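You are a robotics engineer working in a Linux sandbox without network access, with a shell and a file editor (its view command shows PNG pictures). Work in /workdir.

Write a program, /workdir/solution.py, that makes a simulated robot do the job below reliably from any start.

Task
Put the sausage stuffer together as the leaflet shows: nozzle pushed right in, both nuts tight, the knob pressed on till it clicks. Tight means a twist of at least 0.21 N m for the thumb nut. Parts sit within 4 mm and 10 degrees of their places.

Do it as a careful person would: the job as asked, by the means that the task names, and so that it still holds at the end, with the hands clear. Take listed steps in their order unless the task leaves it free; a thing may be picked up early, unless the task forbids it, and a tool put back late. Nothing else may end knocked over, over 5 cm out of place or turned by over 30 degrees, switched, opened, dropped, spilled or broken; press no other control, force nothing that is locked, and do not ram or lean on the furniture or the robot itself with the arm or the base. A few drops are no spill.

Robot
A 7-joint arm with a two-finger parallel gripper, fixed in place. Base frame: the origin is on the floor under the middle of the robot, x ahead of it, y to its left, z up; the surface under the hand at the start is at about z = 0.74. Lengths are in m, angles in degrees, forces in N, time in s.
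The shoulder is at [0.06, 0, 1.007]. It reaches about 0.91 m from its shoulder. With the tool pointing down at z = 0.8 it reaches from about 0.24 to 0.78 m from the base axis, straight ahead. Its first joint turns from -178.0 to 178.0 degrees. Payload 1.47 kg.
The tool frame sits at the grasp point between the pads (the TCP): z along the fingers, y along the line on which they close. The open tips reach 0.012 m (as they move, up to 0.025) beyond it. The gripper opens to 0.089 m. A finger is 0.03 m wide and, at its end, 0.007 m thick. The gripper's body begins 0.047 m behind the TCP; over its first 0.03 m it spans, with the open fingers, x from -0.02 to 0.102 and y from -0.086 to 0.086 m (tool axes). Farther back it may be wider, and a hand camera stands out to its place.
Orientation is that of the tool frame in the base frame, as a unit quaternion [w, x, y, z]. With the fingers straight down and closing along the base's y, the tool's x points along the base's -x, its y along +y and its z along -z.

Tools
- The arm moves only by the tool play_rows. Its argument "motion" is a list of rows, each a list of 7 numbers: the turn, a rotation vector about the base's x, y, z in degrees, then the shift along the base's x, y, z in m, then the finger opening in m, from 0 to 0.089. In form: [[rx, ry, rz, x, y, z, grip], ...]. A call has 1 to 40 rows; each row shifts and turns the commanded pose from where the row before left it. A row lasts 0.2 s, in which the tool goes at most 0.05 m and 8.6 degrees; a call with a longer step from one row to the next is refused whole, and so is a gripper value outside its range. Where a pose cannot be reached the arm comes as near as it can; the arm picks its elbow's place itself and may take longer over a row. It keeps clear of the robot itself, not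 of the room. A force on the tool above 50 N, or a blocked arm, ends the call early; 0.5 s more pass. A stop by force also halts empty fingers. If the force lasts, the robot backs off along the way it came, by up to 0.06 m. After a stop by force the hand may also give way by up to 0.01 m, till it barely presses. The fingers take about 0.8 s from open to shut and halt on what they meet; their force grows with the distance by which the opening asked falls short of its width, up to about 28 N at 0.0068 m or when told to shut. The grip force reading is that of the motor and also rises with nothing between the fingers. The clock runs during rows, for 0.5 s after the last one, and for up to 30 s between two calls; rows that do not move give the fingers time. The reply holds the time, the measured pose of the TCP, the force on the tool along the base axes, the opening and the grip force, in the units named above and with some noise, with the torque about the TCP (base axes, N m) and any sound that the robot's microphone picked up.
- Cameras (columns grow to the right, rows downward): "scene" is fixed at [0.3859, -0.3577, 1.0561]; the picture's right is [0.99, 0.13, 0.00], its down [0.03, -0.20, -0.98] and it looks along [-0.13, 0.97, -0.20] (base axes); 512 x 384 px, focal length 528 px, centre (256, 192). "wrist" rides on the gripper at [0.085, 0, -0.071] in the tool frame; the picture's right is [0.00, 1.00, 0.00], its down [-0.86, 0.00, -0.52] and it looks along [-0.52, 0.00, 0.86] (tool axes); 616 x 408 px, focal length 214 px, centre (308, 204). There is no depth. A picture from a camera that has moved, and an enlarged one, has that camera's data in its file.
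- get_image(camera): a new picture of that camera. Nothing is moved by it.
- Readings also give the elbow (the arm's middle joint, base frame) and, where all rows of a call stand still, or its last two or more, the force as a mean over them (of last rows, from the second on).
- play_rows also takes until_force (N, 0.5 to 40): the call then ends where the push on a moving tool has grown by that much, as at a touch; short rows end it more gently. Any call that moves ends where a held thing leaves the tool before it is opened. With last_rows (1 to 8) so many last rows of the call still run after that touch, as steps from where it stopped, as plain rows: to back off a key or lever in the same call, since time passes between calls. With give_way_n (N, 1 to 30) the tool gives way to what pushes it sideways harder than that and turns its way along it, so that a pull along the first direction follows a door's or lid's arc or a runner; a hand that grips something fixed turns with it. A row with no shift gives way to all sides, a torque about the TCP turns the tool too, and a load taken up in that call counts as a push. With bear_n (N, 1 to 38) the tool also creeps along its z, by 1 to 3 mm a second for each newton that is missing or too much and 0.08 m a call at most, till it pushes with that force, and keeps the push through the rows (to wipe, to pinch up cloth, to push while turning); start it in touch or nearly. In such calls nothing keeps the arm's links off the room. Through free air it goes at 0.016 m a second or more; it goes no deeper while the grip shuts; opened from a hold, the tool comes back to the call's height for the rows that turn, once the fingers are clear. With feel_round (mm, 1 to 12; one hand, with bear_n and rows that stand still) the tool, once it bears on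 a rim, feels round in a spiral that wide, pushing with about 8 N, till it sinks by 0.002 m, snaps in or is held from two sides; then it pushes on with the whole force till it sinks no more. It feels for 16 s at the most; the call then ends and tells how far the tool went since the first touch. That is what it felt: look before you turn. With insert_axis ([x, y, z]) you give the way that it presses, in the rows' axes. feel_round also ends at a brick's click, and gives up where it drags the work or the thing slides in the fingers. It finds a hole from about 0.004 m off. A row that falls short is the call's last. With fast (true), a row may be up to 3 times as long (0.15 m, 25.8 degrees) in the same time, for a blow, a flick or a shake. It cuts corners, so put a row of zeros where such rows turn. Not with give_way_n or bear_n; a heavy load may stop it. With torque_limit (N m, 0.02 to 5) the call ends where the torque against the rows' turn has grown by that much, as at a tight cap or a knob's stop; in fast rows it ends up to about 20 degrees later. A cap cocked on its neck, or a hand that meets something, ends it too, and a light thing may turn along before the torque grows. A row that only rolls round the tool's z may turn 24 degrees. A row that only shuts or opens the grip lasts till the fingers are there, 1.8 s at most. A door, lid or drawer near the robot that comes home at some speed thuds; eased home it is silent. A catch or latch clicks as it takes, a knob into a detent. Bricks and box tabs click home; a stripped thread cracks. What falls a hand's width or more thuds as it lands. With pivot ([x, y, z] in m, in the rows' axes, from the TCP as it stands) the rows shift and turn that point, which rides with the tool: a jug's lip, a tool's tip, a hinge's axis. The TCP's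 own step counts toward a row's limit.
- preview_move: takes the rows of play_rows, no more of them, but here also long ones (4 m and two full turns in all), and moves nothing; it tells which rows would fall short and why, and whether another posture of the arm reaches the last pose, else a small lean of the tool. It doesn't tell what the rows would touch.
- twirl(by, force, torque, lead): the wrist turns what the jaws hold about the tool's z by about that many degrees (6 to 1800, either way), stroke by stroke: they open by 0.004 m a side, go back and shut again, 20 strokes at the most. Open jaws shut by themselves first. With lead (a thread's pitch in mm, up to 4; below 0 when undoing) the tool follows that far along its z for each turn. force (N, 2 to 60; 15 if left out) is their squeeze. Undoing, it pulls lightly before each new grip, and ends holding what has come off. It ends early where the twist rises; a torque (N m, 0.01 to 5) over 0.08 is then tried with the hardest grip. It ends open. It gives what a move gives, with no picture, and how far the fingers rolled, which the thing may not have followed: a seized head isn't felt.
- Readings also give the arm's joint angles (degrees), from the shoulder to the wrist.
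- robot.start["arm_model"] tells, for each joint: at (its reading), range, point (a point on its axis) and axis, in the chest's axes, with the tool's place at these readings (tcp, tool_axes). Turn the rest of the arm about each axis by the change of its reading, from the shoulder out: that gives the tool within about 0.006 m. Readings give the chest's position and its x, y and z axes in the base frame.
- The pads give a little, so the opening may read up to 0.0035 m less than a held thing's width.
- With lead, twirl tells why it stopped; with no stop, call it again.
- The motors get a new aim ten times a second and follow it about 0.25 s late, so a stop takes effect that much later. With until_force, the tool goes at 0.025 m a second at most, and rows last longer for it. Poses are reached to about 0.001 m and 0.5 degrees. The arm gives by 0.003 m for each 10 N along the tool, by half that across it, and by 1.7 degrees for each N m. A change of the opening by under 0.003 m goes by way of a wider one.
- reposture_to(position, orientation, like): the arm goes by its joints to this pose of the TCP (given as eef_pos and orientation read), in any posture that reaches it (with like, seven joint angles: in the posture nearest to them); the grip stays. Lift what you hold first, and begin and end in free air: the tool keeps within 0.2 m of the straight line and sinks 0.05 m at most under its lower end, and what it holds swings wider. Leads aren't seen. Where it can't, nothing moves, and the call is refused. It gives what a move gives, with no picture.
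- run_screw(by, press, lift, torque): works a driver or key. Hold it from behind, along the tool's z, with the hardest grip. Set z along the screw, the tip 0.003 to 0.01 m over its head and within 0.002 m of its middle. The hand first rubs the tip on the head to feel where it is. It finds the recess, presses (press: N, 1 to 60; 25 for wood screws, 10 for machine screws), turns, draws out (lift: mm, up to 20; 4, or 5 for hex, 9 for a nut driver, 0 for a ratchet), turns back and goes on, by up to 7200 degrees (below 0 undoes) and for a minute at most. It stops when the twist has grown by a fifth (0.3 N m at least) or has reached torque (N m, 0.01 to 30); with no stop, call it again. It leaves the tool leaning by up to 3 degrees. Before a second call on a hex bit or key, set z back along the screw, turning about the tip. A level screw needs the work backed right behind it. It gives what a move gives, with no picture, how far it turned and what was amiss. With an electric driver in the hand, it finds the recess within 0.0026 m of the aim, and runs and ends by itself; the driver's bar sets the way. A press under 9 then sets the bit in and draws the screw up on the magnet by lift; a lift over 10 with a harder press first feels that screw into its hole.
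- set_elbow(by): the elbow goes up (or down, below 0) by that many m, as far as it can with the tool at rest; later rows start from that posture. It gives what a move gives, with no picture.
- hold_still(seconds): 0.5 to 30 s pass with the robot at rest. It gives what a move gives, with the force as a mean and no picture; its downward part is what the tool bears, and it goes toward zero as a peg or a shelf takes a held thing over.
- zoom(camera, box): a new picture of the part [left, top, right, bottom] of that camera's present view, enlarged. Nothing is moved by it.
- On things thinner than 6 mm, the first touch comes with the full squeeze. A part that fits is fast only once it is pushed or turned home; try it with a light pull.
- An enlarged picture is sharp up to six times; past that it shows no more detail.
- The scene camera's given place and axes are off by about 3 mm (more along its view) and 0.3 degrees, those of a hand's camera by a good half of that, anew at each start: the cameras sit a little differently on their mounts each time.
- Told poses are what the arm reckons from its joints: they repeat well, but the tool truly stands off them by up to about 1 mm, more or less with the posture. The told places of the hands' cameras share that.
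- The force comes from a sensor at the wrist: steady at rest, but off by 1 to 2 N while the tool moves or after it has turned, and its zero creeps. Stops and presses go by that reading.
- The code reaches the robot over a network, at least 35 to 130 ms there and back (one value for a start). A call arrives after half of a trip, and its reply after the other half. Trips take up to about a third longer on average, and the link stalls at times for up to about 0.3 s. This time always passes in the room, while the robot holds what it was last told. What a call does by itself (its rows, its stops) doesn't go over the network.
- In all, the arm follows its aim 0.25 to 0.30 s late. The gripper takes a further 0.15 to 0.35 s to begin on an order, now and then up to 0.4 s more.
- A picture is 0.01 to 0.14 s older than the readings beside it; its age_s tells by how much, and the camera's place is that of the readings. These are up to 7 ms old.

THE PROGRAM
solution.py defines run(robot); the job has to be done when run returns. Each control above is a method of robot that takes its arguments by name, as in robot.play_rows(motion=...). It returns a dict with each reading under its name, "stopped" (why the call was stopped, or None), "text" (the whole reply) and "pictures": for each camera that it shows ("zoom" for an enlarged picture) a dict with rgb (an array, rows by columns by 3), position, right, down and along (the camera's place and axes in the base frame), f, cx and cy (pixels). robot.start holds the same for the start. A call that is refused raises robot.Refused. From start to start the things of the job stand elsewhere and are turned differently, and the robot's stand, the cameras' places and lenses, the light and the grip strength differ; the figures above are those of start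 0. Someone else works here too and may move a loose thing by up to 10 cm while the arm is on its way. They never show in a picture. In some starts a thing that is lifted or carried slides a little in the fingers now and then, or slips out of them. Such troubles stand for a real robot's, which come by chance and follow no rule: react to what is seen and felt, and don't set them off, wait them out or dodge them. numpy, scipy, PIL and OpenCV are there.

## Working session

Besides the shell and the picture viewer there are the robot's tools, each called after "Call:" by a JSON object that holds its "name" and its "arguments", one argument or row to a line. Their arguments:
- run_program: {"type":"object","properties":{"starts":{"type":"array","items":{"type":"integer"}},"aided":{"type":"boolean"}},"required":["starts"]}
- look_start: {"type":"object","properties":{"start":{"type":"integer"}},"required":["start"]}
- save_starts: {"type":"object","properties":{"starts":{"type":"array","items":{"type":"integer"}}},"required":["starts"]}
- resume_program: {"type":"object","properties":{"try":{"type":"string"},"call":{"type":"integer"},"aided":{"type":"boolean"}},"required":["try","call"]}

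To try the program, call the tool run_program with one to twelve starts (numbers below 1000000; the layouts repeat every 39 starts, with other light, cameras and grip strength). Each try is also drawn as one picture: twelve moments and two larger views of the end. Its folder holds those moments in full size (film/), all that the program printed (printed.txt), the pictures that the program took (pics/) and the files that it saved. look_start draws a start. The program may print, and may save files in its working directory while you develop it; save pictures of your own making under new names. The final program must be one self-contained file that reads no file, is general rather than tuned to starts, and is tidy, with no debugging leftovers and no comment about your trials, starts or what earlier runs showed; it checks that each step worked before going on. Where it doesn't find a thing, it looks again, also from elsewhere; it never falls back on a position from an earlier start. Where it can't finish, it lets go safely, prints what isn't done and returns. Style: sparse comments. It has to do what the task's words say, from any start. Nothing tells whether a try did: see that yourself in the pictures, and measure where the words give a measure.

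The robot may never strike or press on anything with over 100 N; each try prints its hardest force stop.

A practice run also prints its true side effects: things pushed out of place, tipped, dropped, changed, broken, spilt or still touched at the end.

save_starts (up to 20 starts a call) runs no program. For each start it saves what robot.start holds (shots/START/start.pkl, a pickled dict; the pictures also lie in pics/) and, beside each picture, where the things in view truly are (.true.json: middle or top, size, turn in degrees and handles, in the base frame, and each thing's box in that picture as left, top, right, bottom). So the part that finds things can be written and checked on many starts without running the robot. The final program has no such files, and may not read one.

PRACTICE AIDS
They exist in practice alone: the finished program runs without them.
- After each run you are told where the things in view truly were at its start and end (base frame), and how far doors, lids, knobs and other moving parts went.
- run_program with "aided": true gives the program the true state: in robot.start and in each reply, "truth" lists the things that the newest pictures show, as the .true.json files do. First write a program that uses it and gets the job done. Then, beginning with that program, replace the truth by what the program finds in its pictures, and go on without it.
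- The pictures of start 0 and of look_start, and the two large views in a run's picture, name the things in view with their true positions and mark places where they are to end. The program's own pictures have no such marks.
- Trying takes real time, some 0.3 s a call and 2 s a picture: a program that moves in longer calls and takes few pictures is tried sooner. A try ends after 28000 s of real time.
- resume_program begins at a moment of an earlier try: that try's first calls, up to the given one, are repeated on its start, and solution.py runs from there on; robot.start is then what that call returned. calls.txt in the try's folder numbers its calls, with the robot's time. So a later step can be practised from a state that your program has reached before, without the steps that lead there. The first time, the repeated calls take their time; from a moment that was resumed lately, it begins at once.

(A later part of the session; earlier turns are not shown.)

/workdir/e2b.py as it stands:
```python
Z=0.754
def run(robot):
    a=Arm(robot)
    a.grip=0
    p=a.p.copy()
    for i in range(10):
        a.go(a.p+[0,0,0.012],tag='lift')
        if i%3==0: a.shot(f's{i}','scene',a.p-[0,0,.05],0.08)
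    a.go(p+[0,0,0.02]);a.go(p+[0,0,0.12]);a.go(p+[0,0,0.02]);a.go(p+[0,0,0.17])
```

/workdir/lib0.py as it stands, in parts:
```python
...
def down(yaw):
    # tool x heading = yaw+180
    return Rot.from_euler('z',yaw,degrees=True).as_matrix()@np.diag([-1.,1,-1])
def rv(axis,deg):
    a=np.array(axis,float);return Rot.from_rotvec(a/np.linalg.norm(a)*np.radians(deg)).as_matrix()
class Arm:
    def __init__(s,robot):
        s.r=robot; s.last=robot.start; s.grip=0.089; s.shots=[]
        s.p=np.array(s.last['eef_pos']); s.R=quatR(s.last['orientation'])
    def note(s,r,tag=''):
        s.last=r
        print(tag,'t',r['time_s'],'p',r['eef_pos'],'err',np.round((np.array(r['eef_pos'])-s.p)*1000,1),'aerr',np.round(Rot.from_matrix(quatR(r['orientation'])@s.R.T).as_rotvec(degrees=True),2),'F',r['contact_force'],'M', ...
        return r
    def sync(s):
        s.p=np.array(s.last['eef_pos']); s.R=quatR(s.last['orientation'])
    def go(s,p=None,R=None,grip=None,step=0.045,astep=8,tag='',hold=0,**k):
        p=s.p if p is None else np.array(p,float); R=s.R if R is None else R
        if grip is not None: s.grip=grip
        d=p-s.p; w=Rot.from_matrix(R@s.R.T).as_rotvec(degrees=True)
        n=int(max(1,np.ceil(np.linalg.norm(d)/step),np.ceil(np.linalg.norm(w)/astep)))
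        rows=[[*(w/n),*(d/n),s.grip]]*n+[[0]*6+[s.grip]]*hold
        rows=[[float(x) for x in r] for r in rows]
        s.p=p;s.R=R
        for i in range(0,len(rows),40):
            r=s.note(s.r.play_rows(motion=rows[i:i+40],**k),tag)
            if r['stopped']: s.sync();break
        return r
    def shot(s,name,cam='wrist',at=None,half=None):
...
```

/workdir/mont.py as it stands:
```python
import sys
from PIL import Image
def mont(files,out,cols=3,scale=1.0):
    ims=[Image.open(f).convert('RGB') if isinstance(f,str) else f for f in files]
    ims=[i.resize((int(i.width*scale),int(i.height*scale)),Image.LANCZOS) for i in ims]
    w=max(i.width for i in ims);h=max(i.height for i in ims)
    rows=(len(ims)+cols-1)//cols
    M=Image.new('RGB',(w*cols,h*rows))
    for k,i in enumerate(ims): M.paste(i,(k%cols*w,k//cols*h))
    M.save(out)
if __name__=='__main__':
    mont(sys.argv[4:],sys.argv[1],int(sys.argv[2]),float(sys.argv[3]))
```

Call:
{"name": "resume_program", "arguments": {
  "try": "006_start13",
  "call": 10,
  "aided": true
}}

```text
start 13: the program crashed; ended at 15 s after 1 calls; force stops 0; side effects: stuffer barrel is still touched; picture: runs/007_start13/film.png
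truly, at the start (base frame, m): stuffer barrel middle [0.275, 0.608, 0.809], turned -20.0 degrees; stuffer nozzle middle [0.124, 0.634, 0.771], turned -45.0 degrees; stuffer piston middle [0.444, 0.287, 0.837], turned 57.0 degrees; stuffer crossbar middle [0.609, 0.282, 0.76], turned -43.0 degrees; stop ring middle [0.471, 0.421, 0.763], turned -91.0 degrees; thumb nut middle [0.291, 0.361, 0.763], turned -84.0 degrees; thumb nut middle [0.403, 0.231, 0.763], turned 66.0 degrees; palm knob middle [0.515, 0.214, 0.771], turned -33.0 degrees
truly, at the end (base frame, m): stuffer barrel middle [0.274, 0.606, 0.819], turned -20.0 degrees; stuffer nozzle middle [0.125, 0.633, 0.771], turned -45.0 degrees; stuffer piston middle [0.444, 0.287, 0.837], turned 57.0 degrees; stuffer crossbar middle [0.609, 0.282, 0.76], turned -43.0 degrees; stop ring middle [0.471, 0.421, 0.763], turned -91.0 degrees; thumb nut middle [0.291, 0.361, 0.763], turned -84.0 degrees; thumb nut middle [0.403, 0.231, 0.763], turned 66.0 degrees; palm knob middle [0.515, 0.214, 0.771], turned -33.0 degrees; stuffer frame middle [0.346, 0.474, 0.83], turned -45.0 degrees; long blue board middle [0.325, 0.453, 0.756], turned -45.0 degrees; sausage stuffer leaflet middle [0.577, 0.599, 0.873], turned -45.0 degrees; long green board middle [0.496, 0.624, 0.536], turned -45.0 degrees
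lift t 14.9 p [0.2781, 0.6173, 0.87] err [-0.7 -1.  -1.8] aerr [-0.13  0.22 -0.  ] F [0.4, -0.2, -1.7] M [-0.01, 0.03, -0.01] g 0.0577 28.2 q [94.8, 48.6, -39.0, 71.2, 30.2, 70.3, -59.5] None ["joints allow a turn about the tool's z of: [240.0, -130.0]"]
Traceback (most recent call last):
  File "solution.py", line 58, in run
    if i%3==0: a.shot(f's{i}','scene',a.p-[0,0,.05],0.08)
               ~~~~~~^^^^^^^^^^^^^^^^^^^^^^^^^^^^^^^^^^^^
  File "solution.py", line 35, in shot
    c=s.cam(cam); d=np.array(at)-c['position']; z=d@c['along']
  File "solution.py", line 44, in cam
    c=dict(s.r.start['pictures'][cam])
           ~~~~~~~~~~~~~~~~~~~~~^^^^^
KeyError: 'scene'
```

```bash
cd /workdir; d=$(ls -d runs/* | tail -1); cut -c1-240 $d/printed.txt; cd $d; python3 ../../mont.py ../../tmp/m.png 4 0.75 s?.png
```

```text
lift t 14.9 p [0.2781, 0.6173, 0.87] err [-0.7 -1.  -1.8] aerr [-0.13  0.22 -0.  ] F [0.4, -0.2, -1.7] M [-0.01, 0.03, -0.01] g 0.0577 28.2 q [94.8, 48.6, -39.0, 71.2, 30.2, 70.3, -59.5] None ["joints allow a turn about the tool's z of: [24
Traceback (most recent call last):
  File "solution.py", line 58, in run
    if i%3==0: a.shot(f's{i}','scene',a.p-[0,0,.05],0.08)
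               ~~~~~~^^^^^^^^^^^^^^^^^^^^^^^^^^^^^^^^^^^^
  File "solution.py", line 35, in shot
    c=s.cam(cam); d=np.array(at)-c['position']; z=d@c['along']
  File "solution.py", line 44, in cam
    c=dict(s.r.start['pictures'][cam])
           ~~~~~~~~~~~~~~~~~~~~~^^^^^
KeyError: 'scene'Traceback (most recent call last):
  File "/workdir/runs/007_start13/../../mont.py", line 12, in <module>
    mont(sys.argv[4:],sys.argv[1],int(sys.argv[2]),float(sys.argv[3]))
    ~~~~^^^^^^^^^^^^^^^^^^^^^^^^^^^^^^^^^^^^^^^^^^^^^^^^^^^^^^^^^^^^^^
  File "/workdir/runs/007_start13/../../mont.py", line 4, in mont
    ims=[Image.open(f).convert('RGB') if isinstance(f,str) else f for f in files]
         ~~~~~~~~~~^^^
    fp = builtins.open(filename, "rb")
FileNotFoundError: [Errno 2] No such file or directory: 's?.png'
```

View /workdir/tmp/m.png

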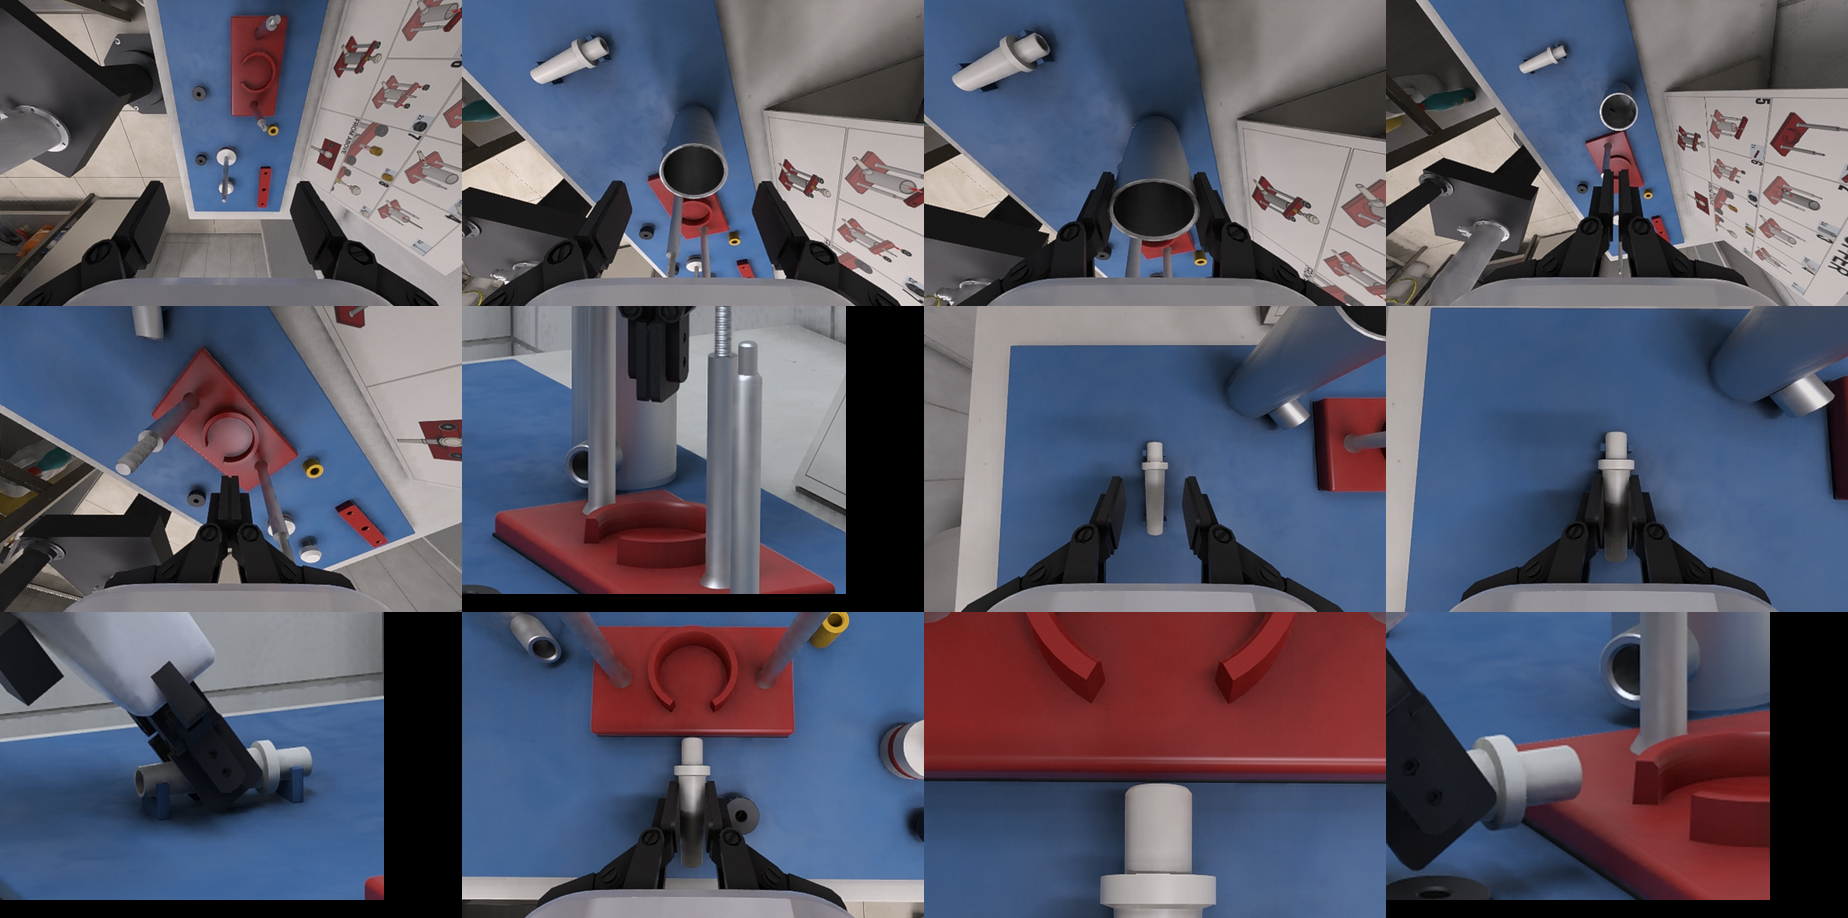

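```bash
cd /workdir; python3 - <<'E'
s=open('lib0.py').read()
s=s.replace("""        s.r=robot; s.last=robot.start; s.grip=0.089; s.shots=[]
""","""        s.r=robot; s.last=robot.start; s.grip=0.089; s.shots=[]
        if 'eef_pos' not in s.last or len(s.last['pictures'])<2:
            s.last=robot.hold_still(seconds=0.5)
            s.last['pictures']={c:robot.get_image(camera=c)['pictures'][c] for c in('scene','wrist')}
        s.first=s.last
""").replace("s.r.start[","s.first[")
s=s.replace("'chest axes')])","'chest axes',\"joints allow a turn about the tool's z of\",'mean force') and l!=r['stopped']])")
s=s.replace("if r['stopped']: s.sync();break","if r['stopped'] or 'out of reach' in r['text']: s.sync();break")
open('lib0.py','w').write(s)
E
cat lib0.py e2b.py > solution.py
```

```text
(no output)
```

Call:
{"name": "resume_program", "arguments": {
  "try": "006_start13",
  "call": 10,
  "aided": true
}}

```text
start 13: the program ran to its end; ended at 32 s after 21 calls; force stops 0; side effects: none; picture: runs/008_start13/film.png
truly, at the start (base frame, m): stuffer barrel middle [0.275, 0.608, 0.809], turned -20.0 degrees; stuffer nozzle middle [0.124, 0.634, 0.771], turned -45.0 degrees; stuffer piston middle [0.444, 0.287, 0.837], turned 57.0 degrees; stuffer crossbar middle [0.609, 0.282, 0.76], turned -43.0 degrees; stop ring middle [0.471, 0.421, 0.763], turned -91.0 degrees; thumb nut middle [0.291, 0.361, 0.763], turned -84.0 degrees; thumb nut middle [0.403, 0.231, 0.763], turned 66.0 degrees; palm knob middle [0.515, 0.214, 0.771], turned -33.0 degrees
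truly, at the end (base frame, m): stuffer barrel middle [0.275, 0.612, 0.809], turned -14.0 degrees; stuffer nozzle middle [0.125, 0.633, 0.771], turned -45.0 degrees; stuffer piston middle [0.444, 0.287, 0.837], turned 57.0 degrees; stuffer crossbar middle [0.609, 0.282, 0.76], turned -43.0 degrees; stop ring middle [0.471, 0.421, 0.763], turned -91.0 degrees; thumb nut middle [0.291, 0.361, 0.763], turned -84.0 degrees; thumb nut middle [0.403, 0.231, 0.763], turned 66.0 degrees; palm knob middle [0.515, 0.214, 0.771], turned -33.0 degrees; stuffer frame middle [0.346, 0.474, 0.83], turned -45.0 degrees; long blue board middle [0.325, 0.453, 0.756], turned -45.0 degrees; sausage stuffer leaflet middle [0.577, 0.599, 0.873], turned -45.0 degrees
9.4] None []
lift t 18.0 p [0.2791, 0.6185, 0.8844] err [0.5 0.3 0.6] aerr [-0.04  0.16  0.  ] F [0.6, -0.2, 0.3] M [0.0, 0.02, 0.01] g 0.0585 0.6 q [94.4, 48.0, -39.1, 69.8, 29.6, 71.9, -59.1] None []
lift t 19.2 p [0.2788, 0.6184, 0.8971] err [0.2 0.2 1.3] aerr [0.16 0.04 0.06] F [0.4, -0.1, 0.3] M [-0.04, 0.04, -0.02] g 0.0375 0.1 q [94.3, 47.0, -39.1, 69.1, 28.9, 73.1, -58.7] stopped in row 1: the held thing left the tool; the commanded pose is now the measured one []
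lift t 20.0 p [0.2788, 0.6179, 0.9087] err [ 0.  -0.5 -0.4] aerr [0. 0. 0.] F [0.7, 0.2, 0.2] M [-0.08, 0.09, -0.01] g 0.0 21.4 q [94.1, 46.4, -39.1, 68.1, 28.3, 74.5, -58.4] None []
lift t 21.9 p [0.2788, 0.6186, 0.92] err [ 0.   0.2 -1.1] aerr [0. 0. 0.] F [0.8, 0.1, 0.2] M [-0.07, 0.1, -0.01] g 0.0 22.0 q [93.5, 46.1, -39.0, 66.4, 27.8, 76.1, -57.9] None []
lift t 22.7 p [0.2787, 0.6182, 0.9322] err [-0.1 -0.2 -0.9] aerr [ 0.    0.   -0.06] F [0.5, 0.0, 0.1] M [-0.03, 0.05, 0.0] g 0.0 20.9 q [93.2, 45.5, -38.9, 65.1, 27.3, 77.6, -57.5] None []
lift t 23.6 p [0.2783, 0.618, 0.944] err [-0.5 -0.4 -1.1] aerr [0. 0. 0.] F [0.7, -0.1, 0.3] M [-0.03, 0.06, -0.02] g 0.0 21.5 q [92.7, 45.1, -38.8, 63.6, 26.9, 79.3, -57.2] None []
lift t 24.6 p [0.2786, 0.6184, 0.9555] err [-0.2  0.  -1.6] aerr [0. 0. 0.] F [0.4, -0.2, -0.3] M [0.0, 0.04, -0.01] g 0.0 21.3 q [91.9, 45.1, -38.5, 61.5, 26.6, 81.1, -56.8] None []
lift t 25.5 p [0.2786, 0.6184, 0.9675] err [-0.2  0.  -1.6] aerr [0. 0. 0.] F [0.6, -0.3, -0.2] M [0.0, 0.06, -0.01] g 0.0 21.8 q [91.3, 44.9, -38.3, 59.4, 26.2, 83.0, -56.3] None []
lift t 26.3 p [0.278, 0.618, 0.9797] err [-0.8 -0.4 -1.4] aerr [0. 0. 0.] F [0.9, 0.1, 0.1] M [-0.05, 0.1, 0.0] g 0.0 21.4 q [90.6, 44.9, -38.1, 57.2, 25.9, 85.0, -55.9] None []
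 t 27.8 p [0.2785, 0.6182, 0.8797] err [-0.1  0.  -0.1] aerr [0. 0. 0.] F [1.0, -0.4, 0.3] M [0.01, 0.1, -0.02] g 0.0 21.5 q [94.5, 47.7, -38.5, 70.8, 29.2, 70.7, -59.1] None []
 t 29.2 p [0.2788, 0.6176, 0.9787] err [ 0.2 -0.6 -1.1] aerr [ 0.04 -0.16 -0.  ] F [0.6, 0.2, 0.2] M [-0.08, 0.07, -0.01] g 0.0 21.4 q [90.5, 44.5, -37.6, 57.8, 25.5, 84.4, -55.9] None []
 t 30.5 p [0.2791, 0.6178, 0.8789] err [ 0.5 -0.4 -0.9] aerr [ 0.    0.   -0.06] F [0.9, -0.1, 0.3] M [-0.02, 0.11, -0.02] g 0.0 21.2 q [93.8, 47.4, -37.3, 70.9, 28.3, 70.3, -58.7] None []
 t 31.9 p [0.2786, 0.6179, 1.028] err [ 0.  -0.3 -1.8] aerr [ 0.04 -0.16 -0.  ] F [0.7, -0.1, -0.2] M [-0.04, 0.08, -0.01] g 0.0 20.6 q [86.4, 47.3, -38.3, 43.9, 27.2, 94.7, -54.3] None []
```

```bash
cd /workdir
cat > e3.py <<'E'
Z=0.754
def U(d): return np.array([np.cos(np.radians(d)),np.sin(np.radians(d))])
def tilt(yaw,t): return rv([*U(yaw+90),0],t)@down(yaw)
F=np.array([0.3461,0.4737]);fy=-45; ex=U(fy);ey=U(fy+90)
def setup(robot):
    global a
    a=Arm(robot); a.yaw=np.degrees(np.arctan2(a.R[1,1],a.R[0,1]))-90
    a.yaw=(a.yaw+270)%360-270
def g(n,i=0):
    T=a.r.get_image(camera='scene')['truth']
    return [t for t in T if n in t['name']][i]
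def turn(yaw):
    while True:
        d=(yaw-a.yaw); s=np.clip(d,-120,120); a.yaw+=s; a.go(R=down(a.yaw),astep=23)
        if abs(d)<=120: break
def run(robot):
    setup(robot)
    a.go([0.35,0.4,1.06]); turn(-45)
    for k in range(3):
        b=g('barrel'); B=np.array(b['centre'][:2])+0.011*U(b['yaw']+90)
        a.go([*B,0.95],grip=0.089); turn(b['yaw']-90+45)
        a.go([*B,Z+0.105]); a.go(grip=0.0,tag='close')
        if not a.go([*B,1.035])['stopped']: break
    a.go([*F,1.035]); turn(-45-90+45)
    a.go([*F,Z+0.105+0.035],hold=2); a.shot('b3'); a.shot('b3s','scene',[*F,Z+0.06],0.07)
    a.go([*F,Z+0.105+0.010],step=0.004,until_force=8,tag='insert'); a.shot('b4s','scene',[*F,Z+0.06],0.07)
    a.go(grip=0.075,tag='open'); a.go([*F,0.98]); a.shot('b5'); print(g('barrel'))
    turn(-135)
    Rn=tilt(-135,35); c=np.array(g('nozzle')['centre'][:2])
    N=c-0.012*ey
    a.go([*N,0.98]); a.go(R=Rn,grip=0.045); back=-Rn[:,2]
    P=np.array([*N,Z+0.017])+back*0.008
    a.go(P+[0,0,0.05],hold=1); a.go(P+[0,0,.007],step=.01,until_force=8); a.go(grip=0,tag='close')
    off=a.p-np.array([*c,Z+0.017])
    a.go(a.p+[0,0,0.04]); print(g('nozzle'))
    pre=np.array([*(F-ey*(0.051+0.044+0.008)),Z+0.014+0.020])+off
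    a.go([*pre[:2],a.p[2]+0.01]); a.go(pre,hold=2); a.shot('n3'); a.shot('n3z',at=[*(F-ey*0.055),Z+0.034],half=.035); a.shot('n3s','scene',[*(F-ey*0.055),Z+0.034],0.04)
    print(g('nozzle'))
    for i in range(14):
        r=a.go(a.p+[*(ey*0.002),0],tag='push',hold=2)
        if np.linalg.norm(r['contact_force'])>22: break
    a.shot('n4z',at=[*(F-ey*0.055),Z+0.034],half=.035); a.shot('n4s','scene',[*(F-ey*0.055),Z+0.034],0.04)
    print(g('nozzle'),g('barrel'))
E
cat lib0.py e3.py > solution.py
```

```text
(no output)
```

Call:
{"name": "run_program", "arguments": {
  "starts": [13],
  "aided": true
}}

```text
start 13: the program ran to its end; ended at 67 s after 58 calls; force stops 0; side effects: stuffer nozzle is still touched; picture: runs/009_start13/film.png
truly, at the start (base frame, m): stuffer barrel middle [0.275, 0.608, 0.809], turned -20.0 degrees; stuffer nozzle middle [0.124, 0.634, 0.771], turned -45.0 degrees; stuffer piston middle [0.444, 0.287, 0.837], turned 57.0 degrees; stuffer crossbar middle [0.609, 0.282, 0.76], turned -43.0 degrees; stop ring middle [0.471, 0.421, 0.763], turned -91.0 degrees; thumb nut middle [0.291, 0.361, 0.763], turned -84.0 degrees; thumb nut middle [0.403, 0.231, 0.763], turned 66.0 degrees; palm knob middle [0.515, 0.214, 0.771], turned -33.0 degrees
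truly, at the end (base frame, m): stuffer barrel middle [0.338, 0.466, 0.823], turned -45.0 degrees; stuffer nozzle middle [0.293, 0.421, 0.788], turned -45.0 degrees; stuffer piston middle [0.444, 0.287, 0.837], turned 57.0 degrees; stuffer crossbar middle [0.609, 0.282, 0.76], turned -43.0 degrees; stop ring middle [0.471, 0.421, 0.763], turned -91.0 degrees; thumb nut middle [0.291, 0.361, 0.763], turned -84.0 degrees; thumb nut middle [0.403, 0.231, 0.763], turned 66.0 degrees; palm knob middle [0.515, 0.214, 0.771], turned -33.0 degrees; long blue board middle [0.325, 0.453, 0.756], turned -45.0 degrees; stuffer frame middle [0.346, 0.474, 0.83], turned -45.0 degrees; sausage stuffer leaflet middle [0.577, 0.599, 0.873], turned -45.0 degrees; long green board middle [0.496, 0.624, 0.536], turned -45.0 degrees
1, -21.8, 58.3] None []
push t 53.1 p [0.2663, 0.3941, 0.8016] err [-0.9 -0.7  0. ] aerr [ 0.13  0.03 -0.07] F [0.0, -0.1, -0.5] M [0.04, -0.02, 0.02] g 0.0188 27.6 q [133.5, 26.7, -72.5, 156.4, -31.2, -21.7, 58.3] None []
push t 54.3 p [0.2679, 0.3958, 0.8014] err [-0.7 -0.4 -0.2] aerr [-0.05  0.11 -0.03] F [0.0, 0.2, -1.0] M [-0.06, 0.03, -0.01] g 0.0188 27.9 q [132.6, 26.6, -71.8, 156.0, -31.4, -21.5, 58.3] None []
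push t 55.6 p [0.2696, 0.3974, 0.8012] err [-0.4 -0.2 -0.4] aerr [-0.05  0.11 -0.03] F [0.3, 0.2, -1.3] M [-0.01, 0.03, 0.01] g 0.0188 28.4 q [131.7, 26.6, -71.2, 155.5, -31.6, -21.4, 58.3] None []
push t 56.8 p [0.2713, 0.398, 0.8017] err [-0.1 -1.   0.1] aerr [-0.05  0.11 -0.03] F [-0.2, 0.3, -1.5] M [-0.03, -0.04, -0.03] g 0.0188 28.0 q [131.2, 26.5, -70.9, 155.2, -31.8, -21.3, 58.2] None []
push t 58.1 p [0.2721, 0.3994, 0.8016] err [-0.8 -1.1  0. ] aerr [-0.05  0.11 -0.03] F [0.1, 0.4, -1.1] M [-0.08, 0.02, -0.02] g 0.0188 28.1 q [130.7, 26.5, -70.5, 154.9, -31.8, -21.2, 58.3] None []
push t 59.3 p [0.2735, 0.401, 0.8012] err [-0.8 -0.9 -0.4] aerr [-0.05  0.11 -0.03] F [0.0, 0.1, -1.3] M [-0.03, 0.0, -0.02] g 0.0188 27.9 q [129.9, 26.6, -69.8, 154.5, -32.0, -21.2, 58.3] None []
push t 60.7 p [0.2751, 0.4025, 0.8021] err [-0.6 -0.8  0.5] aerr [-0.05  0.11 -0.03] F [0.3, 0.4, -1.1] M [-0.09, 0.07, -0.01] g 0.0188 27.5 q [129.3, 26.4, -69.5, 154.1, -32.2, -20.9, 58.3] None []
push t 61.9 p [0.2767, 0.4039, 0.801] err [-0.4 -0.8 -0.6] aerr [-0.05  0.11 -0.03] F [0.1, 0.4, -0.9] M [-0.05, 0.03, 0.01] g 0.0188 28.4 q [128.3, 26.6, -68.6, 153.7, -32.3, -21.0, 58.3] None []
push t 63.3 p [0.2783, 0.4056, 0.8016] err [-0.2 -0.5  0. ] aerr [-0.12  0.08 -0.16] F [0.2, 0.4, -0.7] M [-0.09, 0.07, -0.01] g 0.0188 28.1 q [127.8, 26.5, -68.3, 153.3, -32.5, -20.7, 58.3] None []
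push t 64.5 p [0.2793, 0.4069, 0.8014] err [-0.6 -0.6 -0.2] aerr [-0.05  0.11 -0.03] F [0.4, 0.3, -1.3] M [-0.04, 0.04, 0.01] g 0.0188 27.8 q [127.1, 26.5, -67.8, 152.9, -32.6, -20.6, 58.3] None []
push t 65.7 p [0.2805, 0.4083, 0.8012] err [-0.8 -0.6 -0.4] aerr [-0.05  0.11 -0.03] F [-0.8, -0.3, -0.8] M [-0.04, 0.01, 0.01] g 0.0188 27.8 q [126.3, 26.6, -67.1, 152.5, -32.8, -20.6, 58.4] None []
{'name': 'stuffer nozzle', 'centre': [0.293, 0.421, 0.788], 'size': [0.026, 0.026, 0.088], 'yaw': -45.0, 'tilt': 90, 'foot_top_z': [0.774, 0.802]} {'name': 'stuffer barrel', 'centre': [0.338, 0.466, 0.823], 'size': [0.058, 0.08, 0.11], 'yaw': -45.0, 'tilt': 0, 'foot_top_z': [0.768, 0.878]}
```

```bash
cd /workdir; d=$(ls -d runs/* | tail -1); cut -c1-220 $d/printed.txt | sed 's/ q \[.*\] None/ /' | tail -42; cd $d; python3 ../../mont.py ../../tmp/m.png 3 0.9 b3.png b3s.png b4s.png b5.png n3.png n3z.png n3s.png n4z.png n4s.png
```

```text
 t 7.6 p [0.2778, 0.6179, 0.9499] err [-1.  -0.4 -0.1] aerr [-0.1   0.06 -0.35] F [0.9, -0.1, 0.2] M [-0.04, 0.1, 0.0] g 0.0888 0.1  []
 t 8.9 p [0.2784, 0.6187, 0.8595] err [-0.4  0.4  0.5] aerr [-0.04  0.16 -0.09] F [0.3, -0.4, 0.5] M [0.02, 0.01, -0.01] g 0.0888 0.0  []
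close t 10.8 p [0.2784, 0.6185, 0.8591] err [-0.4  0.2  0.1] aerr [-0.19  0.12 -0.09] F [0.7, 0.0, 0.3] M [-0.02, 0.06, 0.0] g 0.0577 27.9  []
 t 13.0 p [0.2789, 0.6183, 1.0364] err [ 0.1 -0.   1.4] aerr [0.06 0.1  0.07] F [0.7, 0.0, 0.1] M [-0.04, 0.08, -0.01] g 0.0 17.2 q [83.8, 48.8, -36.3, 38.7, 26.8, 97.7, -53.2] stopped in row 4: the held thing left the t
 t 14.7 p [0.2738, 0.6223, 0.9499] err [-0.7 -0.4 -0.1] aerr [ 0.26 -0.03 -0.06] F [0.5, 0.0, 0.3] M [-0.04, 0.04, -0.02] g 0.0888 0.1  []
 t 15.5 p [0.2736, 0.6228, 0.9504] err [-0.9  0.1  0.4] aerr [ 0.31  0.09 -0.15] F [0.8, 0.1, 0.1] M [-0.05, 0.1, 0.0] g 0.0888 0.0  []
 t 16.8 p [0.2748, 0.6228, 0.8597] err [0.3 0.1 0.7] aerr [ 0.31  0.09 -0.15] F [0.7, 0.2, 0.6] M [-0.06, 0.09, -0.01] g 0.0888 0.0  []
close t 18.7 p [0.2744, 0.6225, 0.8592] err [-0.1 -0.2  0.2] aerr [ 0.36 -0.07 -0.15] F [0.9, 0.0, 0.3] M [-0.06, 0.11, 0.01] g 0.0577 27.1  []
 t 20.3 p [0.2739, 0.6227, 1.0355] err [-0.6 -0.   0.5] aerr [ 0.04 -0.16 -0.15] F [0.6, -0.1, -1.5] M [-0.01, 0.07, 0.0] g 0.0577 27.6  []
 t 21.9 p [0.3454, 0.474, 1.0356] err [-0.7  0.3  0.6] aerr [-0.01 -0.26 -0.15] F [0.8, -0.2, -1.9] M [-0.01, 0.1, -0.01] g 0.0577 28.1  []
 t 23.0 p [0.3456, 0.4739, 1.0361] err [-0.5  0.2  1.1] aerr [ 0.   -0.16  0.16] F [0.7, 0.6, -1.6] M [-0.12, 0.07, -0.01] g 0.0577 27.8  []
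 t 24.8 p [0.346, 0.4735, 0.8943] err [-0.1 -0.2  0.3] aerr [ 0.   -0.16  0.16] F [0.9, -0.2, -1.6] M [-0.01, 0.1, -0.01] g 0.0577 28.0  []
insert t 27.3 p [0.3462, 0.474, 0.8732] err [0.1 0.3 4.2] aerr [0.   0.   0.16] F [-1.4, -1.8, 4.8] M [-0.09, 0.04, 0.01] g 0.0577 27.6  []
open t 29.8 p [0.3461, 0.4741, 0.8732] err [0.  0.4 4.2] aerr [ 0.08 -0.08  0.16] F [0.0, 0.2, 0.2] M [-0.04, 0.01, 0.02] g 0.0753 0.1  []
 t 31.1 p [0.3453, 0.4731, 0.9798] err [-0.8 -0.6 -0.2] aerr [ 0.08 -0.08  0.16] F [-0.1, 0.3, -0.4] M [-0.06, 0.0, 0.02] g 0.0753 0.0  []
{'name': 'stuffer barrel', 'centre': [0.337, 0.465, 0.823], 'size': [0.058, 0.08, 0.11], 'yaw': -45.0, 'tilt': 0, 'foot_top_z': [0.768, 0.878]}
 t 32.5 p [0.3464, 0.4737, 0.9813] err [0.3 0.  1.3] aerr [ 0.04 -0.11 -0.44] F [0.0, -0.3, -0.1] M [0.01, -0.02, 0.02] g 0.0753 0.1  []
 t 34.7 p [0.1161, 0.6241, 0.9806] err [-0.4 -0.4  0.6] aerr [ 0.09 -0.21 -0.08] F [0.6, -0.1, 0.2] M [-0.02, 0.08, 0.02] g 0.0753 0.0  []
 t 36.9 p [0.116, 0.6241, 0.9803] err [-0.5 -0.4  0.3] aerr [0.06 0.12 0.05] F [0.0, 0.1, 0.4] M [-0.04, -0.02, 0.01] g 0.0451 0.1  []
 t 38.5 p [0.1132, 0.621, 0.8276] err [-0.1 -0.3  0. ] aerr [ 0.02  0.02 -0.14] F [-0.1, -0.4, 0.6] M [0.01, 0.0, 0.04] g 0.0451 0.1  []
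 t 40.9 p [0.1123, 0.6212, 0.7847] err [-1.  -0.1  0.1] aerr [ 0.13  0.03 -0.07] F [0.0, 0.5, 0.0] M [-0.06, -0.01, -0.01] g 0.0451 0.0  []
close t 42.5 p [0.1123, 0.621, 0.7845] err [-1.  -0.3 -0.1] aerr [ 0.13  0.03 -0.07] F [0.2, 0.3, -0.3] M [0.01, 0.02, 0.04] g 0.0188 27.8  []
 t 43.5 p [0.1132, 0.621, 0.8251] err [-0.1 -0.3  0.5] aerr [ 0.13  0.03 -0.07] F [0.2, 0.0, 0.0] M [0.0, 0.02, 0.01] g 0.0188 28.3  []
{'name': 'stuffer nozzle', 'centre': [0.126, 0.633, 0.811], 'size': [0.026, 0.026, 0.088], 'yaw': -45.0, 'tilt': 90, 'foot_top_z': [0.798, 0.825]}
 t 45.9 p [0.2608, 0.3879, 0.8346] err [-0.7 -1.2  0. ] aerr [ 0.13  0.03 -0.07] F [0.1, 0.2, -0.5] M [0.0, -0.02, 0.0] g 0.0188 28.2  []
 t 47.1 p [0.2614, 0.3883, 0.802] err [-0.1 -0.8  0.4] aerr [ 0.13  0.03 -0.07] F [0.1, 0.3, -0.3] M [-0.02, 0.0, 0.01] g 0.0188 28.0  []
{'name': 'stuffer nozzle', 'centre': [0.273, 0.401, 0.789], 'size': [0.026, 0.026, 0.088], 'yaw': -45.0, 'tilt': 90, 'foot_top_z': [0.775, 0.802]}
push t 49.3 p [0.2625, 0.3904, 0.8022] err [-0.5 -0.2  0.6] aerr [ 0.13  0.03 -0.07] F [0.3, 0.0, -0.5] M [0.03, 0.0, 0.03] g 0.0188 27.7  []
push t 50.6 p [0.2639, 0.3915, 0.8019] err [-0.5 -0.5  0.3] aerr [ 0.13  0.03 -0.07] F [-0.2, 0.3, -0.3] M [-0.02, -0.05, -0.03] g 0.0188 27.9  []
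push t 51.8 p [0.2657, 0.3928, 0.8017] err [-0.1 -0.6  0.1] aerr [ 0.13  0.03 -0.07] F [0.0, -0.1, -0.5] M [0.04, -0.03, 0.02] g 0.0188 28.2  []
push t 53.1 p [0.2663, 0.3941, 0.8016] err [-0.9 -0.7  0. ] aerr [ 0.13  0.03 -0.07] F [0.0, -0.1, -0.5] M [0.04, -0.02, 0.02] g 0.0188 27.6  []
push t 54.3 p [0.2679, 0.3958, 0.8014] err [-0.7 -0.4 -0.2] aerr [-0.05  0.11 -0.03] F [0.0, 0.2, -1.0] M [-0.06, 0.03, -0.01] g 0.0188 27.9  []
push t 55.6 p [0.2696, 0.3974, 0.8012] err [-0.4 -0.2 -0.4] aerr [-0.05  0.11 -0.03] F [0.3, 0.2, -1.3] M [-0.01, 0.03, 0.01] g 0.0188 28.4  []
push t 56.8 p [0.2713, 0.398, 0.8017] err [-0.1 -1.   0.1] aerr [-0.05  0.11 -0.03] F [-0.2, 0.3, -1.5] M [-0.03, -0.04, -0.03] g 0.0188 28.0  []
push t 58.1 p [0.2721, 0.3994, 0.8016] err [-0.8 -1.1  0. ] aerr [-0.05  0.11 -0.03] F [0.1, 0.4, -1.1] M [-0.08, 0.02, -0.02] g 0.0188 28.1  []
push t 59.3 p [0.2735, 0.401, 0.8012] err [-0.8 -0.9 -0.4] aerr [-0.05  0.11 -0.03] F [0.0, 0.1, -1.3] M [-0.03, 0.0, -0.02] g 0.0188 27.9  []
push t 60.7 p [0.2751, 0.4025, 0.8021] err [-0.6 -0.8  0.5] aerr [-0.05  0.11 -0.03] F [0.3, 0.4, -1.1] M [-0.09, 0.07, -0.01] g 0.0188 27.5  []
push t 61.9 p [0.2767, 0.4039, 0.801] err [-0.4 -0.8 -0.6] aerr [-0.05  0.11 -0.03] F [0.1, 0.4, -0.9] M [-0.05, 0.03, 0.01] g 0.0188 28.4  []
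push t 63.3 p [0.2783, 0.4056, 0.8016] err [-0.2 -0.5  0. ] aerr [-0.12  0.08 -0.16] F [0.2, 0.4, -0.7] M [-0.09, 0.07, -0.01] g 0.0188 28.1  []
push t 64.5 p [0.2793, 0.4069, 0.8014] err [-0.6 -0.6 -0.2] aerr [-0.05  0.11 -0.03] F [0.4, 0.3, -1.3] M [-0.04, 0.04, 0.01] g 0.0188 27.8  []
push t 65.7 p [0.2805, 0.4083, 0.8012] err [-0.8 -0.6 -0.4] aerr [-0.05  0.11 -0.03] F [-0.8, -0.3, -0.8] M [-0.04, 0.01, 0.01] g 0.0188 27.8  []
{'name': 'stuffer nozzle', 'centre': [0.293, 0.421, 0.788], 'size': [0.026, 0.026, 0.088], 'yaw': -45.0, 'tilt': 90, 'foot_top_z': [0.774, 0.802]} {'name': 'stuffer barrel', 'centre': [0.338, 0.466, 0.823], 'size': [0.05
```

View /workdir/tmp/m.png

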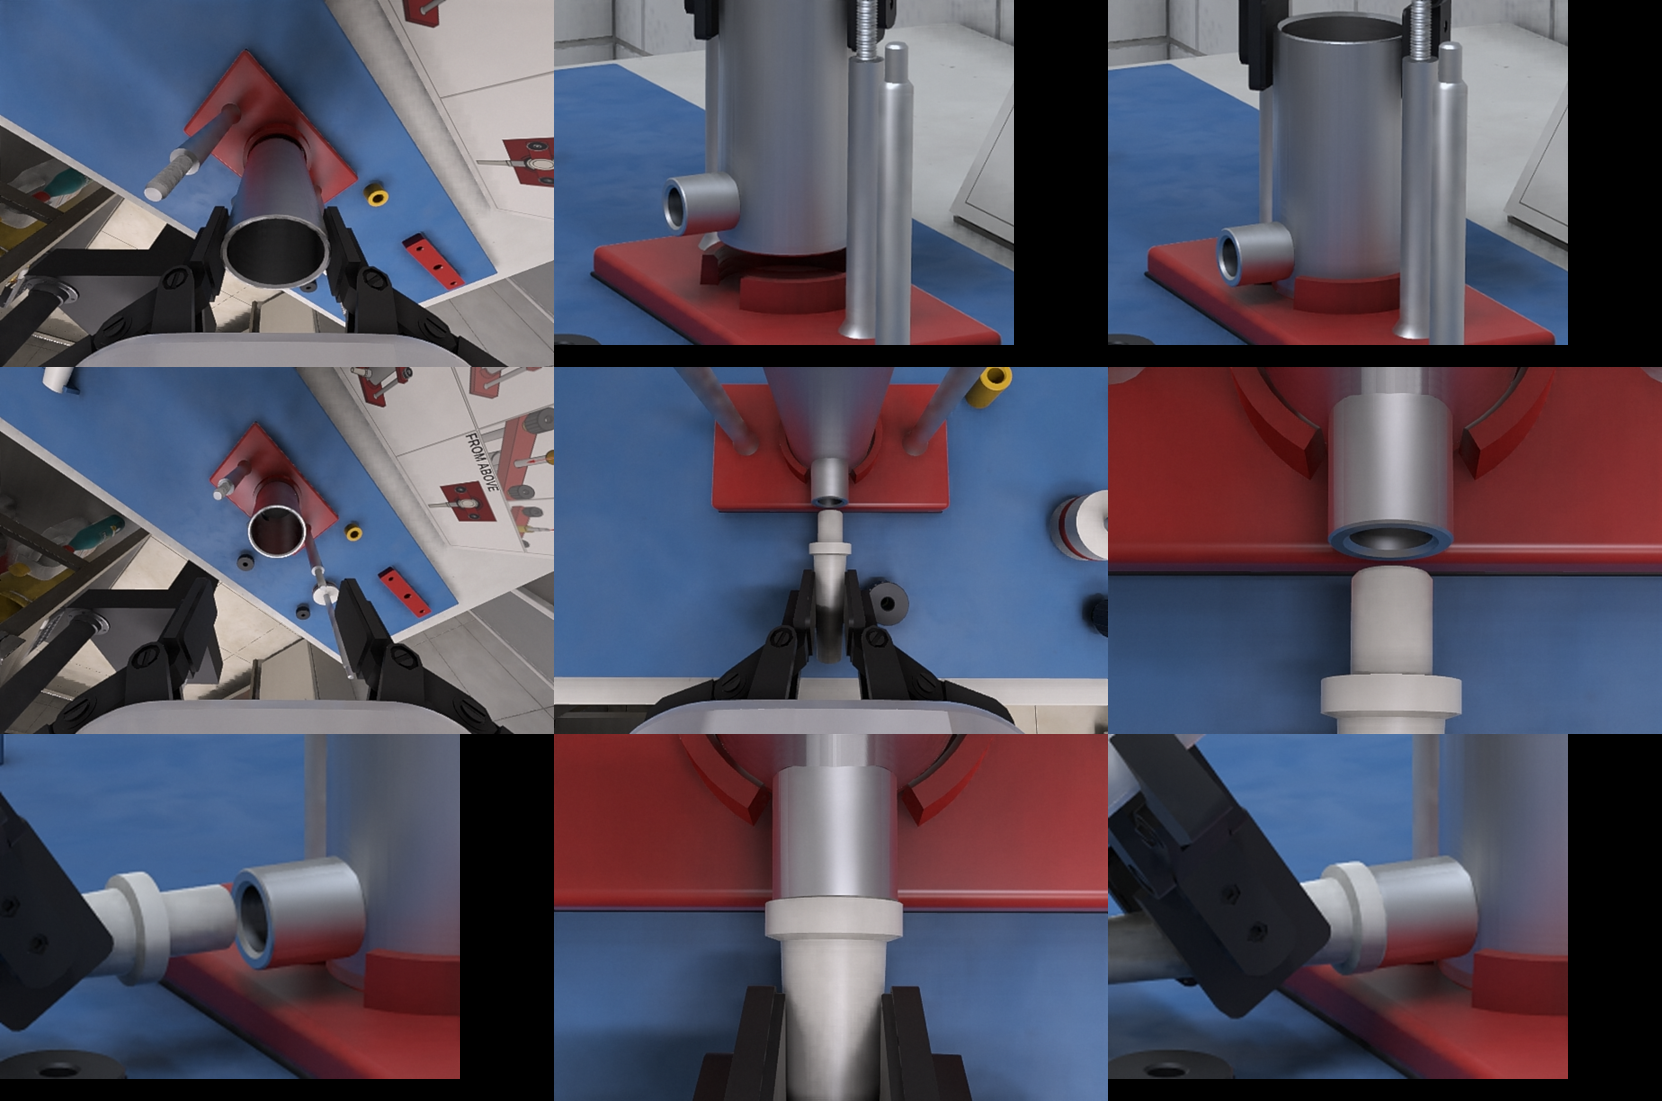

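```bash
cd /workdir; python3 - <<'E'
s=open('e3.py').read()
s=s[:s.index('def run(')]
open('e3h.py','w').write(s)
E
cat > e4.py <<'E'
def run(robot):
    t0=time.time()
    setup(robot); a.grip=0
    for i in range(6):
        r=a.go(a.p+[*(ey*0.001),0],tag='push',hold=2)
        if np.linalg.norm(r['contact_force'])>14: break
    print(g('nozzle'),g('barrel'),time.time()-t0)
    for i in range(5):
        r=a.go(a.p-[*(ey*0.0015),0],tag='pull',hold=2)
        if np.array(r['contact_force'])[:2]@ey>4: break
    print(g('nozzle'),g('barrel'),time.time()-t0)
    a.go(a.p+[*(ey*0.0015),0],tag='relax',hold=2)
    a.go(grip=0.04); a.go(a.p-a.R[:,2]*0.05); a.go([*a.p[:2],1.0]); a.go(R=down(-135)); a.yaw=-135
    print(g('nozzle'),g('barrel'),time.time()-t0)
    turn(-100)
    for k in range(3):
        P=np.array(g('piston')['centre'][:2])
        a.go([*P,0.97],grip=0.04); a.shot('p0')
        a.go([*P,Z+0.135]); a.go(grip=0.0,tag='close'); a.shot('p1')
        if not a.go([*P,1.05])['stopped']: break
    a.go([*F,1.05]); a.go([*F,Z+0.124+0.135+0.006],hold=2); a.shot('p2'); a.shot('p2s','scene',[*F,Z+0.13],0.04)
    print(g('piston'),time.time()-t0)
    a.go(a.p-[0,0,0.03],step=0.004,until_force=5,tag='insert')
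    a.go([*F,Z+0.135+0.012],step=0.005,until_force=8,tag='insert')
    print(g('piston'),time.time()-t0)
    a.shot('p3'); a.shot('p3s','scene',[*F,Z+0.13],0.07)
E
cat lib0.py e3h.py e4.py > solution.py; tail -2 runs/009_start13/calls.txt
```

```text
57 66.4 s get_image
58 66.6 s get_image
```

Call:
{"name": "resume_program", "arguments": {
  "try": "009_start13",
  "call": 58,
  "aided": true
}}

```text
start 13: the program ran to its end; ended at 122 s after 50 calls; force stops 1, the hardest at 50 N; side effects: none; picture: runs/010_start13/film.png
truly, at the start (base frame, m): stuffer barrel middle [0.275, 0.608, 0.809], turned -20.0 degrees; stuffer nozzle middle [0.124, 0.634, 0.771], turned -45.0 degrees; stuffer piston middle [0.444, 0.287, 0.837], turned 57.0 degrees; stuffer crossbar middle [0.609, 0.282, 0.76], turned -43.0 degrees; stop ring middle [0.471, 0.421, 0.763], turned -91.0 degrees; thumb nut middle [0.291, 0.361, 0.763], turned -84.0 degrees; thumb nut middle [0.403, 0.231, 0.763], turned 66.0 degrees; palm knob middle [0.515, 0.214, 0.771], turned -33.0 degrees
truly, at the end (base frame, m): stuffer barrel middle [0.338, 0.466, 0.823], turned -45.0 degrees; stuffer nozzle middle [0.293, 0.419, 0.784], turned -43.0 degrees; stuffer piston middle [0.501, 0.298, 0.837], turned 109.0 degrees; stuffer crossbar middle [0.609, 0.282, 0.76], turned -43.0 degrees; stop ring middle [0.471, 0.421, 0.763], turned -91.0 degrees; thumb nut middle [0.291, 0.361, 0.763], turned -84.0 degrees; thumb nut middle [0.403, 0.231, 0.763], turned 66.0 degrees; palm knob middle [0.515, 0.214, 0.771], turned -33.0 degrees; stuffer frame middle [0.347, 0.474, 0.83], turned -45.0 degrees; long blue board middle [0.325, 0.453, 0.756], turned -45.0 degrees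; sausage stuffer leaflet middle [0.577, 0.599, 0.873], turned -45.0 degrees; long green board middle [0.496, 0.624, 0.536], turned -45.0 degrees
062] err [-56.4 -10.8  17.2] aerr [ 0.3  -0.35 -0.41] F [0.2, 0.5, -0.3] M [-0.06, 0.05, -0.01] g 0.0403 0.0 q [-4.3, 72.3, 94.4, 87.1, 106.7, -94.7, -175.2] None ['out of reach, approached as far as the arm can: row 1 (row 1: joint 6, 7 at its end (1 is at the shoulder); short by 0.03 m and 0.0 degrees)', 'stops so far: 1, the hardest at 50 N']
close t 109.6 p [0.4446, 0.2871, 0.9062] err [ 0.  -0.1  0. ] aerr [-0.09 -0.07 -0.  ] F [0.2, 0.5, -0.3] M [-0.07, 0.05, -0.01] g 0.0 20.8 q [-4.3, 72.3, 94.4, 87.1, 106.7, -94.7, -175.2] None ['stops so far: 1, the hardest at 50 N']
 t 110.7 p [0.4446, 0.2872, 0.9103] err [ -56.4  -10.8 -139.7] aerr [0. 0. 0.] F [0.0, 0.5, -0.3] M [-0.07, 0.02, -0.01] g 0.0 21.0 q [-4.2, 72.0, 94.6, 86.7, 106.9, -95.0, -175.4] None ['out of reach, approached as far as the arm can: row 1 (row 1: joint 6, 7 at its end (1 is at the shoulder); short by 0.035 m and 0.0 degrees)', 'stops so far: 1, the hardest at 50 N']
 t 112.1 p [0.4066, 0.3567, 0.9625] err [  60.5 -117.   -87.5] aerr [-0.01 -0.16 -0.25] F [0.5, 0.5, -0.3] M [-0.07, 0.08, -0.01] g 0.0 21.3 q [11.4, 62.1, 86.5, 71.8, 116.6, -95.0, -175.6] None ['out of reach, approached as far as the arm can: row 3 (row 3: joint 6, 7 at its end (1 is at the shoulder); short by 0.032 m and 0.0 degrees)', 'stops so far: 1, the hardest at 50 N']
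 t 113.2 p [0.3952, 0.3758, 0.9713] err [ 49.1 -97.9 -47.7] aerr [ 0.28 -0.51 -0.07] F [0.0, 0.4, -0.2] M [-0.07, 0.0, 0.0] g 0.0 20.6 q [15.9, 60.5, 84.0, 67.9, 118.1, -95.0, -175.5] None ['out of reach, approached as far as the arm can: row 1 (row 1: joint 6, 7 at its end (1 is at the shoulder); short by 0.012 m and 0.0 degrees)', 'stops so far: 1, the hardest at 50 N']
{'name': 'stuffer piston', 'centre': [0.501, 0.298, 0.837], 'size': [0.051, 0.049, 0.167], 'yaw': 109.0, 'tilt': 0, 'foot_top_z': [0.754, 0.921]} 123.35959339141846
insert t 116.0 p [0.3955, 0.3751, 0.9403] err [ 0.3 -0.7 -1. ] aerr [0. 0. 0.] F [0.2, 0.2, 0.7] M [-0.03, 0.02, 0.01] g 0.0 20.9 q [13.9, 61.9, 82.9, 73.0, 117.4, -91.2, -173.5] None ['stops so far: 1, the hardest at 50 N']
insert t 121.5 p [0.3478, 0.4737, 0.8999] err [ 1.7  0.  -1.1] aerr [-0.07  0.09 -0.  ] F [0.2, 0.3, -0.1] M [-0.02, 0.03, 0.02] g 0.0 21.6 q [38.8, 70.6, 77.2, 47.4, 111.3, -93.4, -174.4] None ['stops so far: 1, the hardest at 50 N']
{'name': 'stuffer piston', 'centre': [0.501, 0.298, 0.837], 'size': [0.051, 0.049, 0.167], 'yaw': 109.0, 'tilt': 0, 'foot_top_z': [0.754, 0.921]} 133.6109013557434
```

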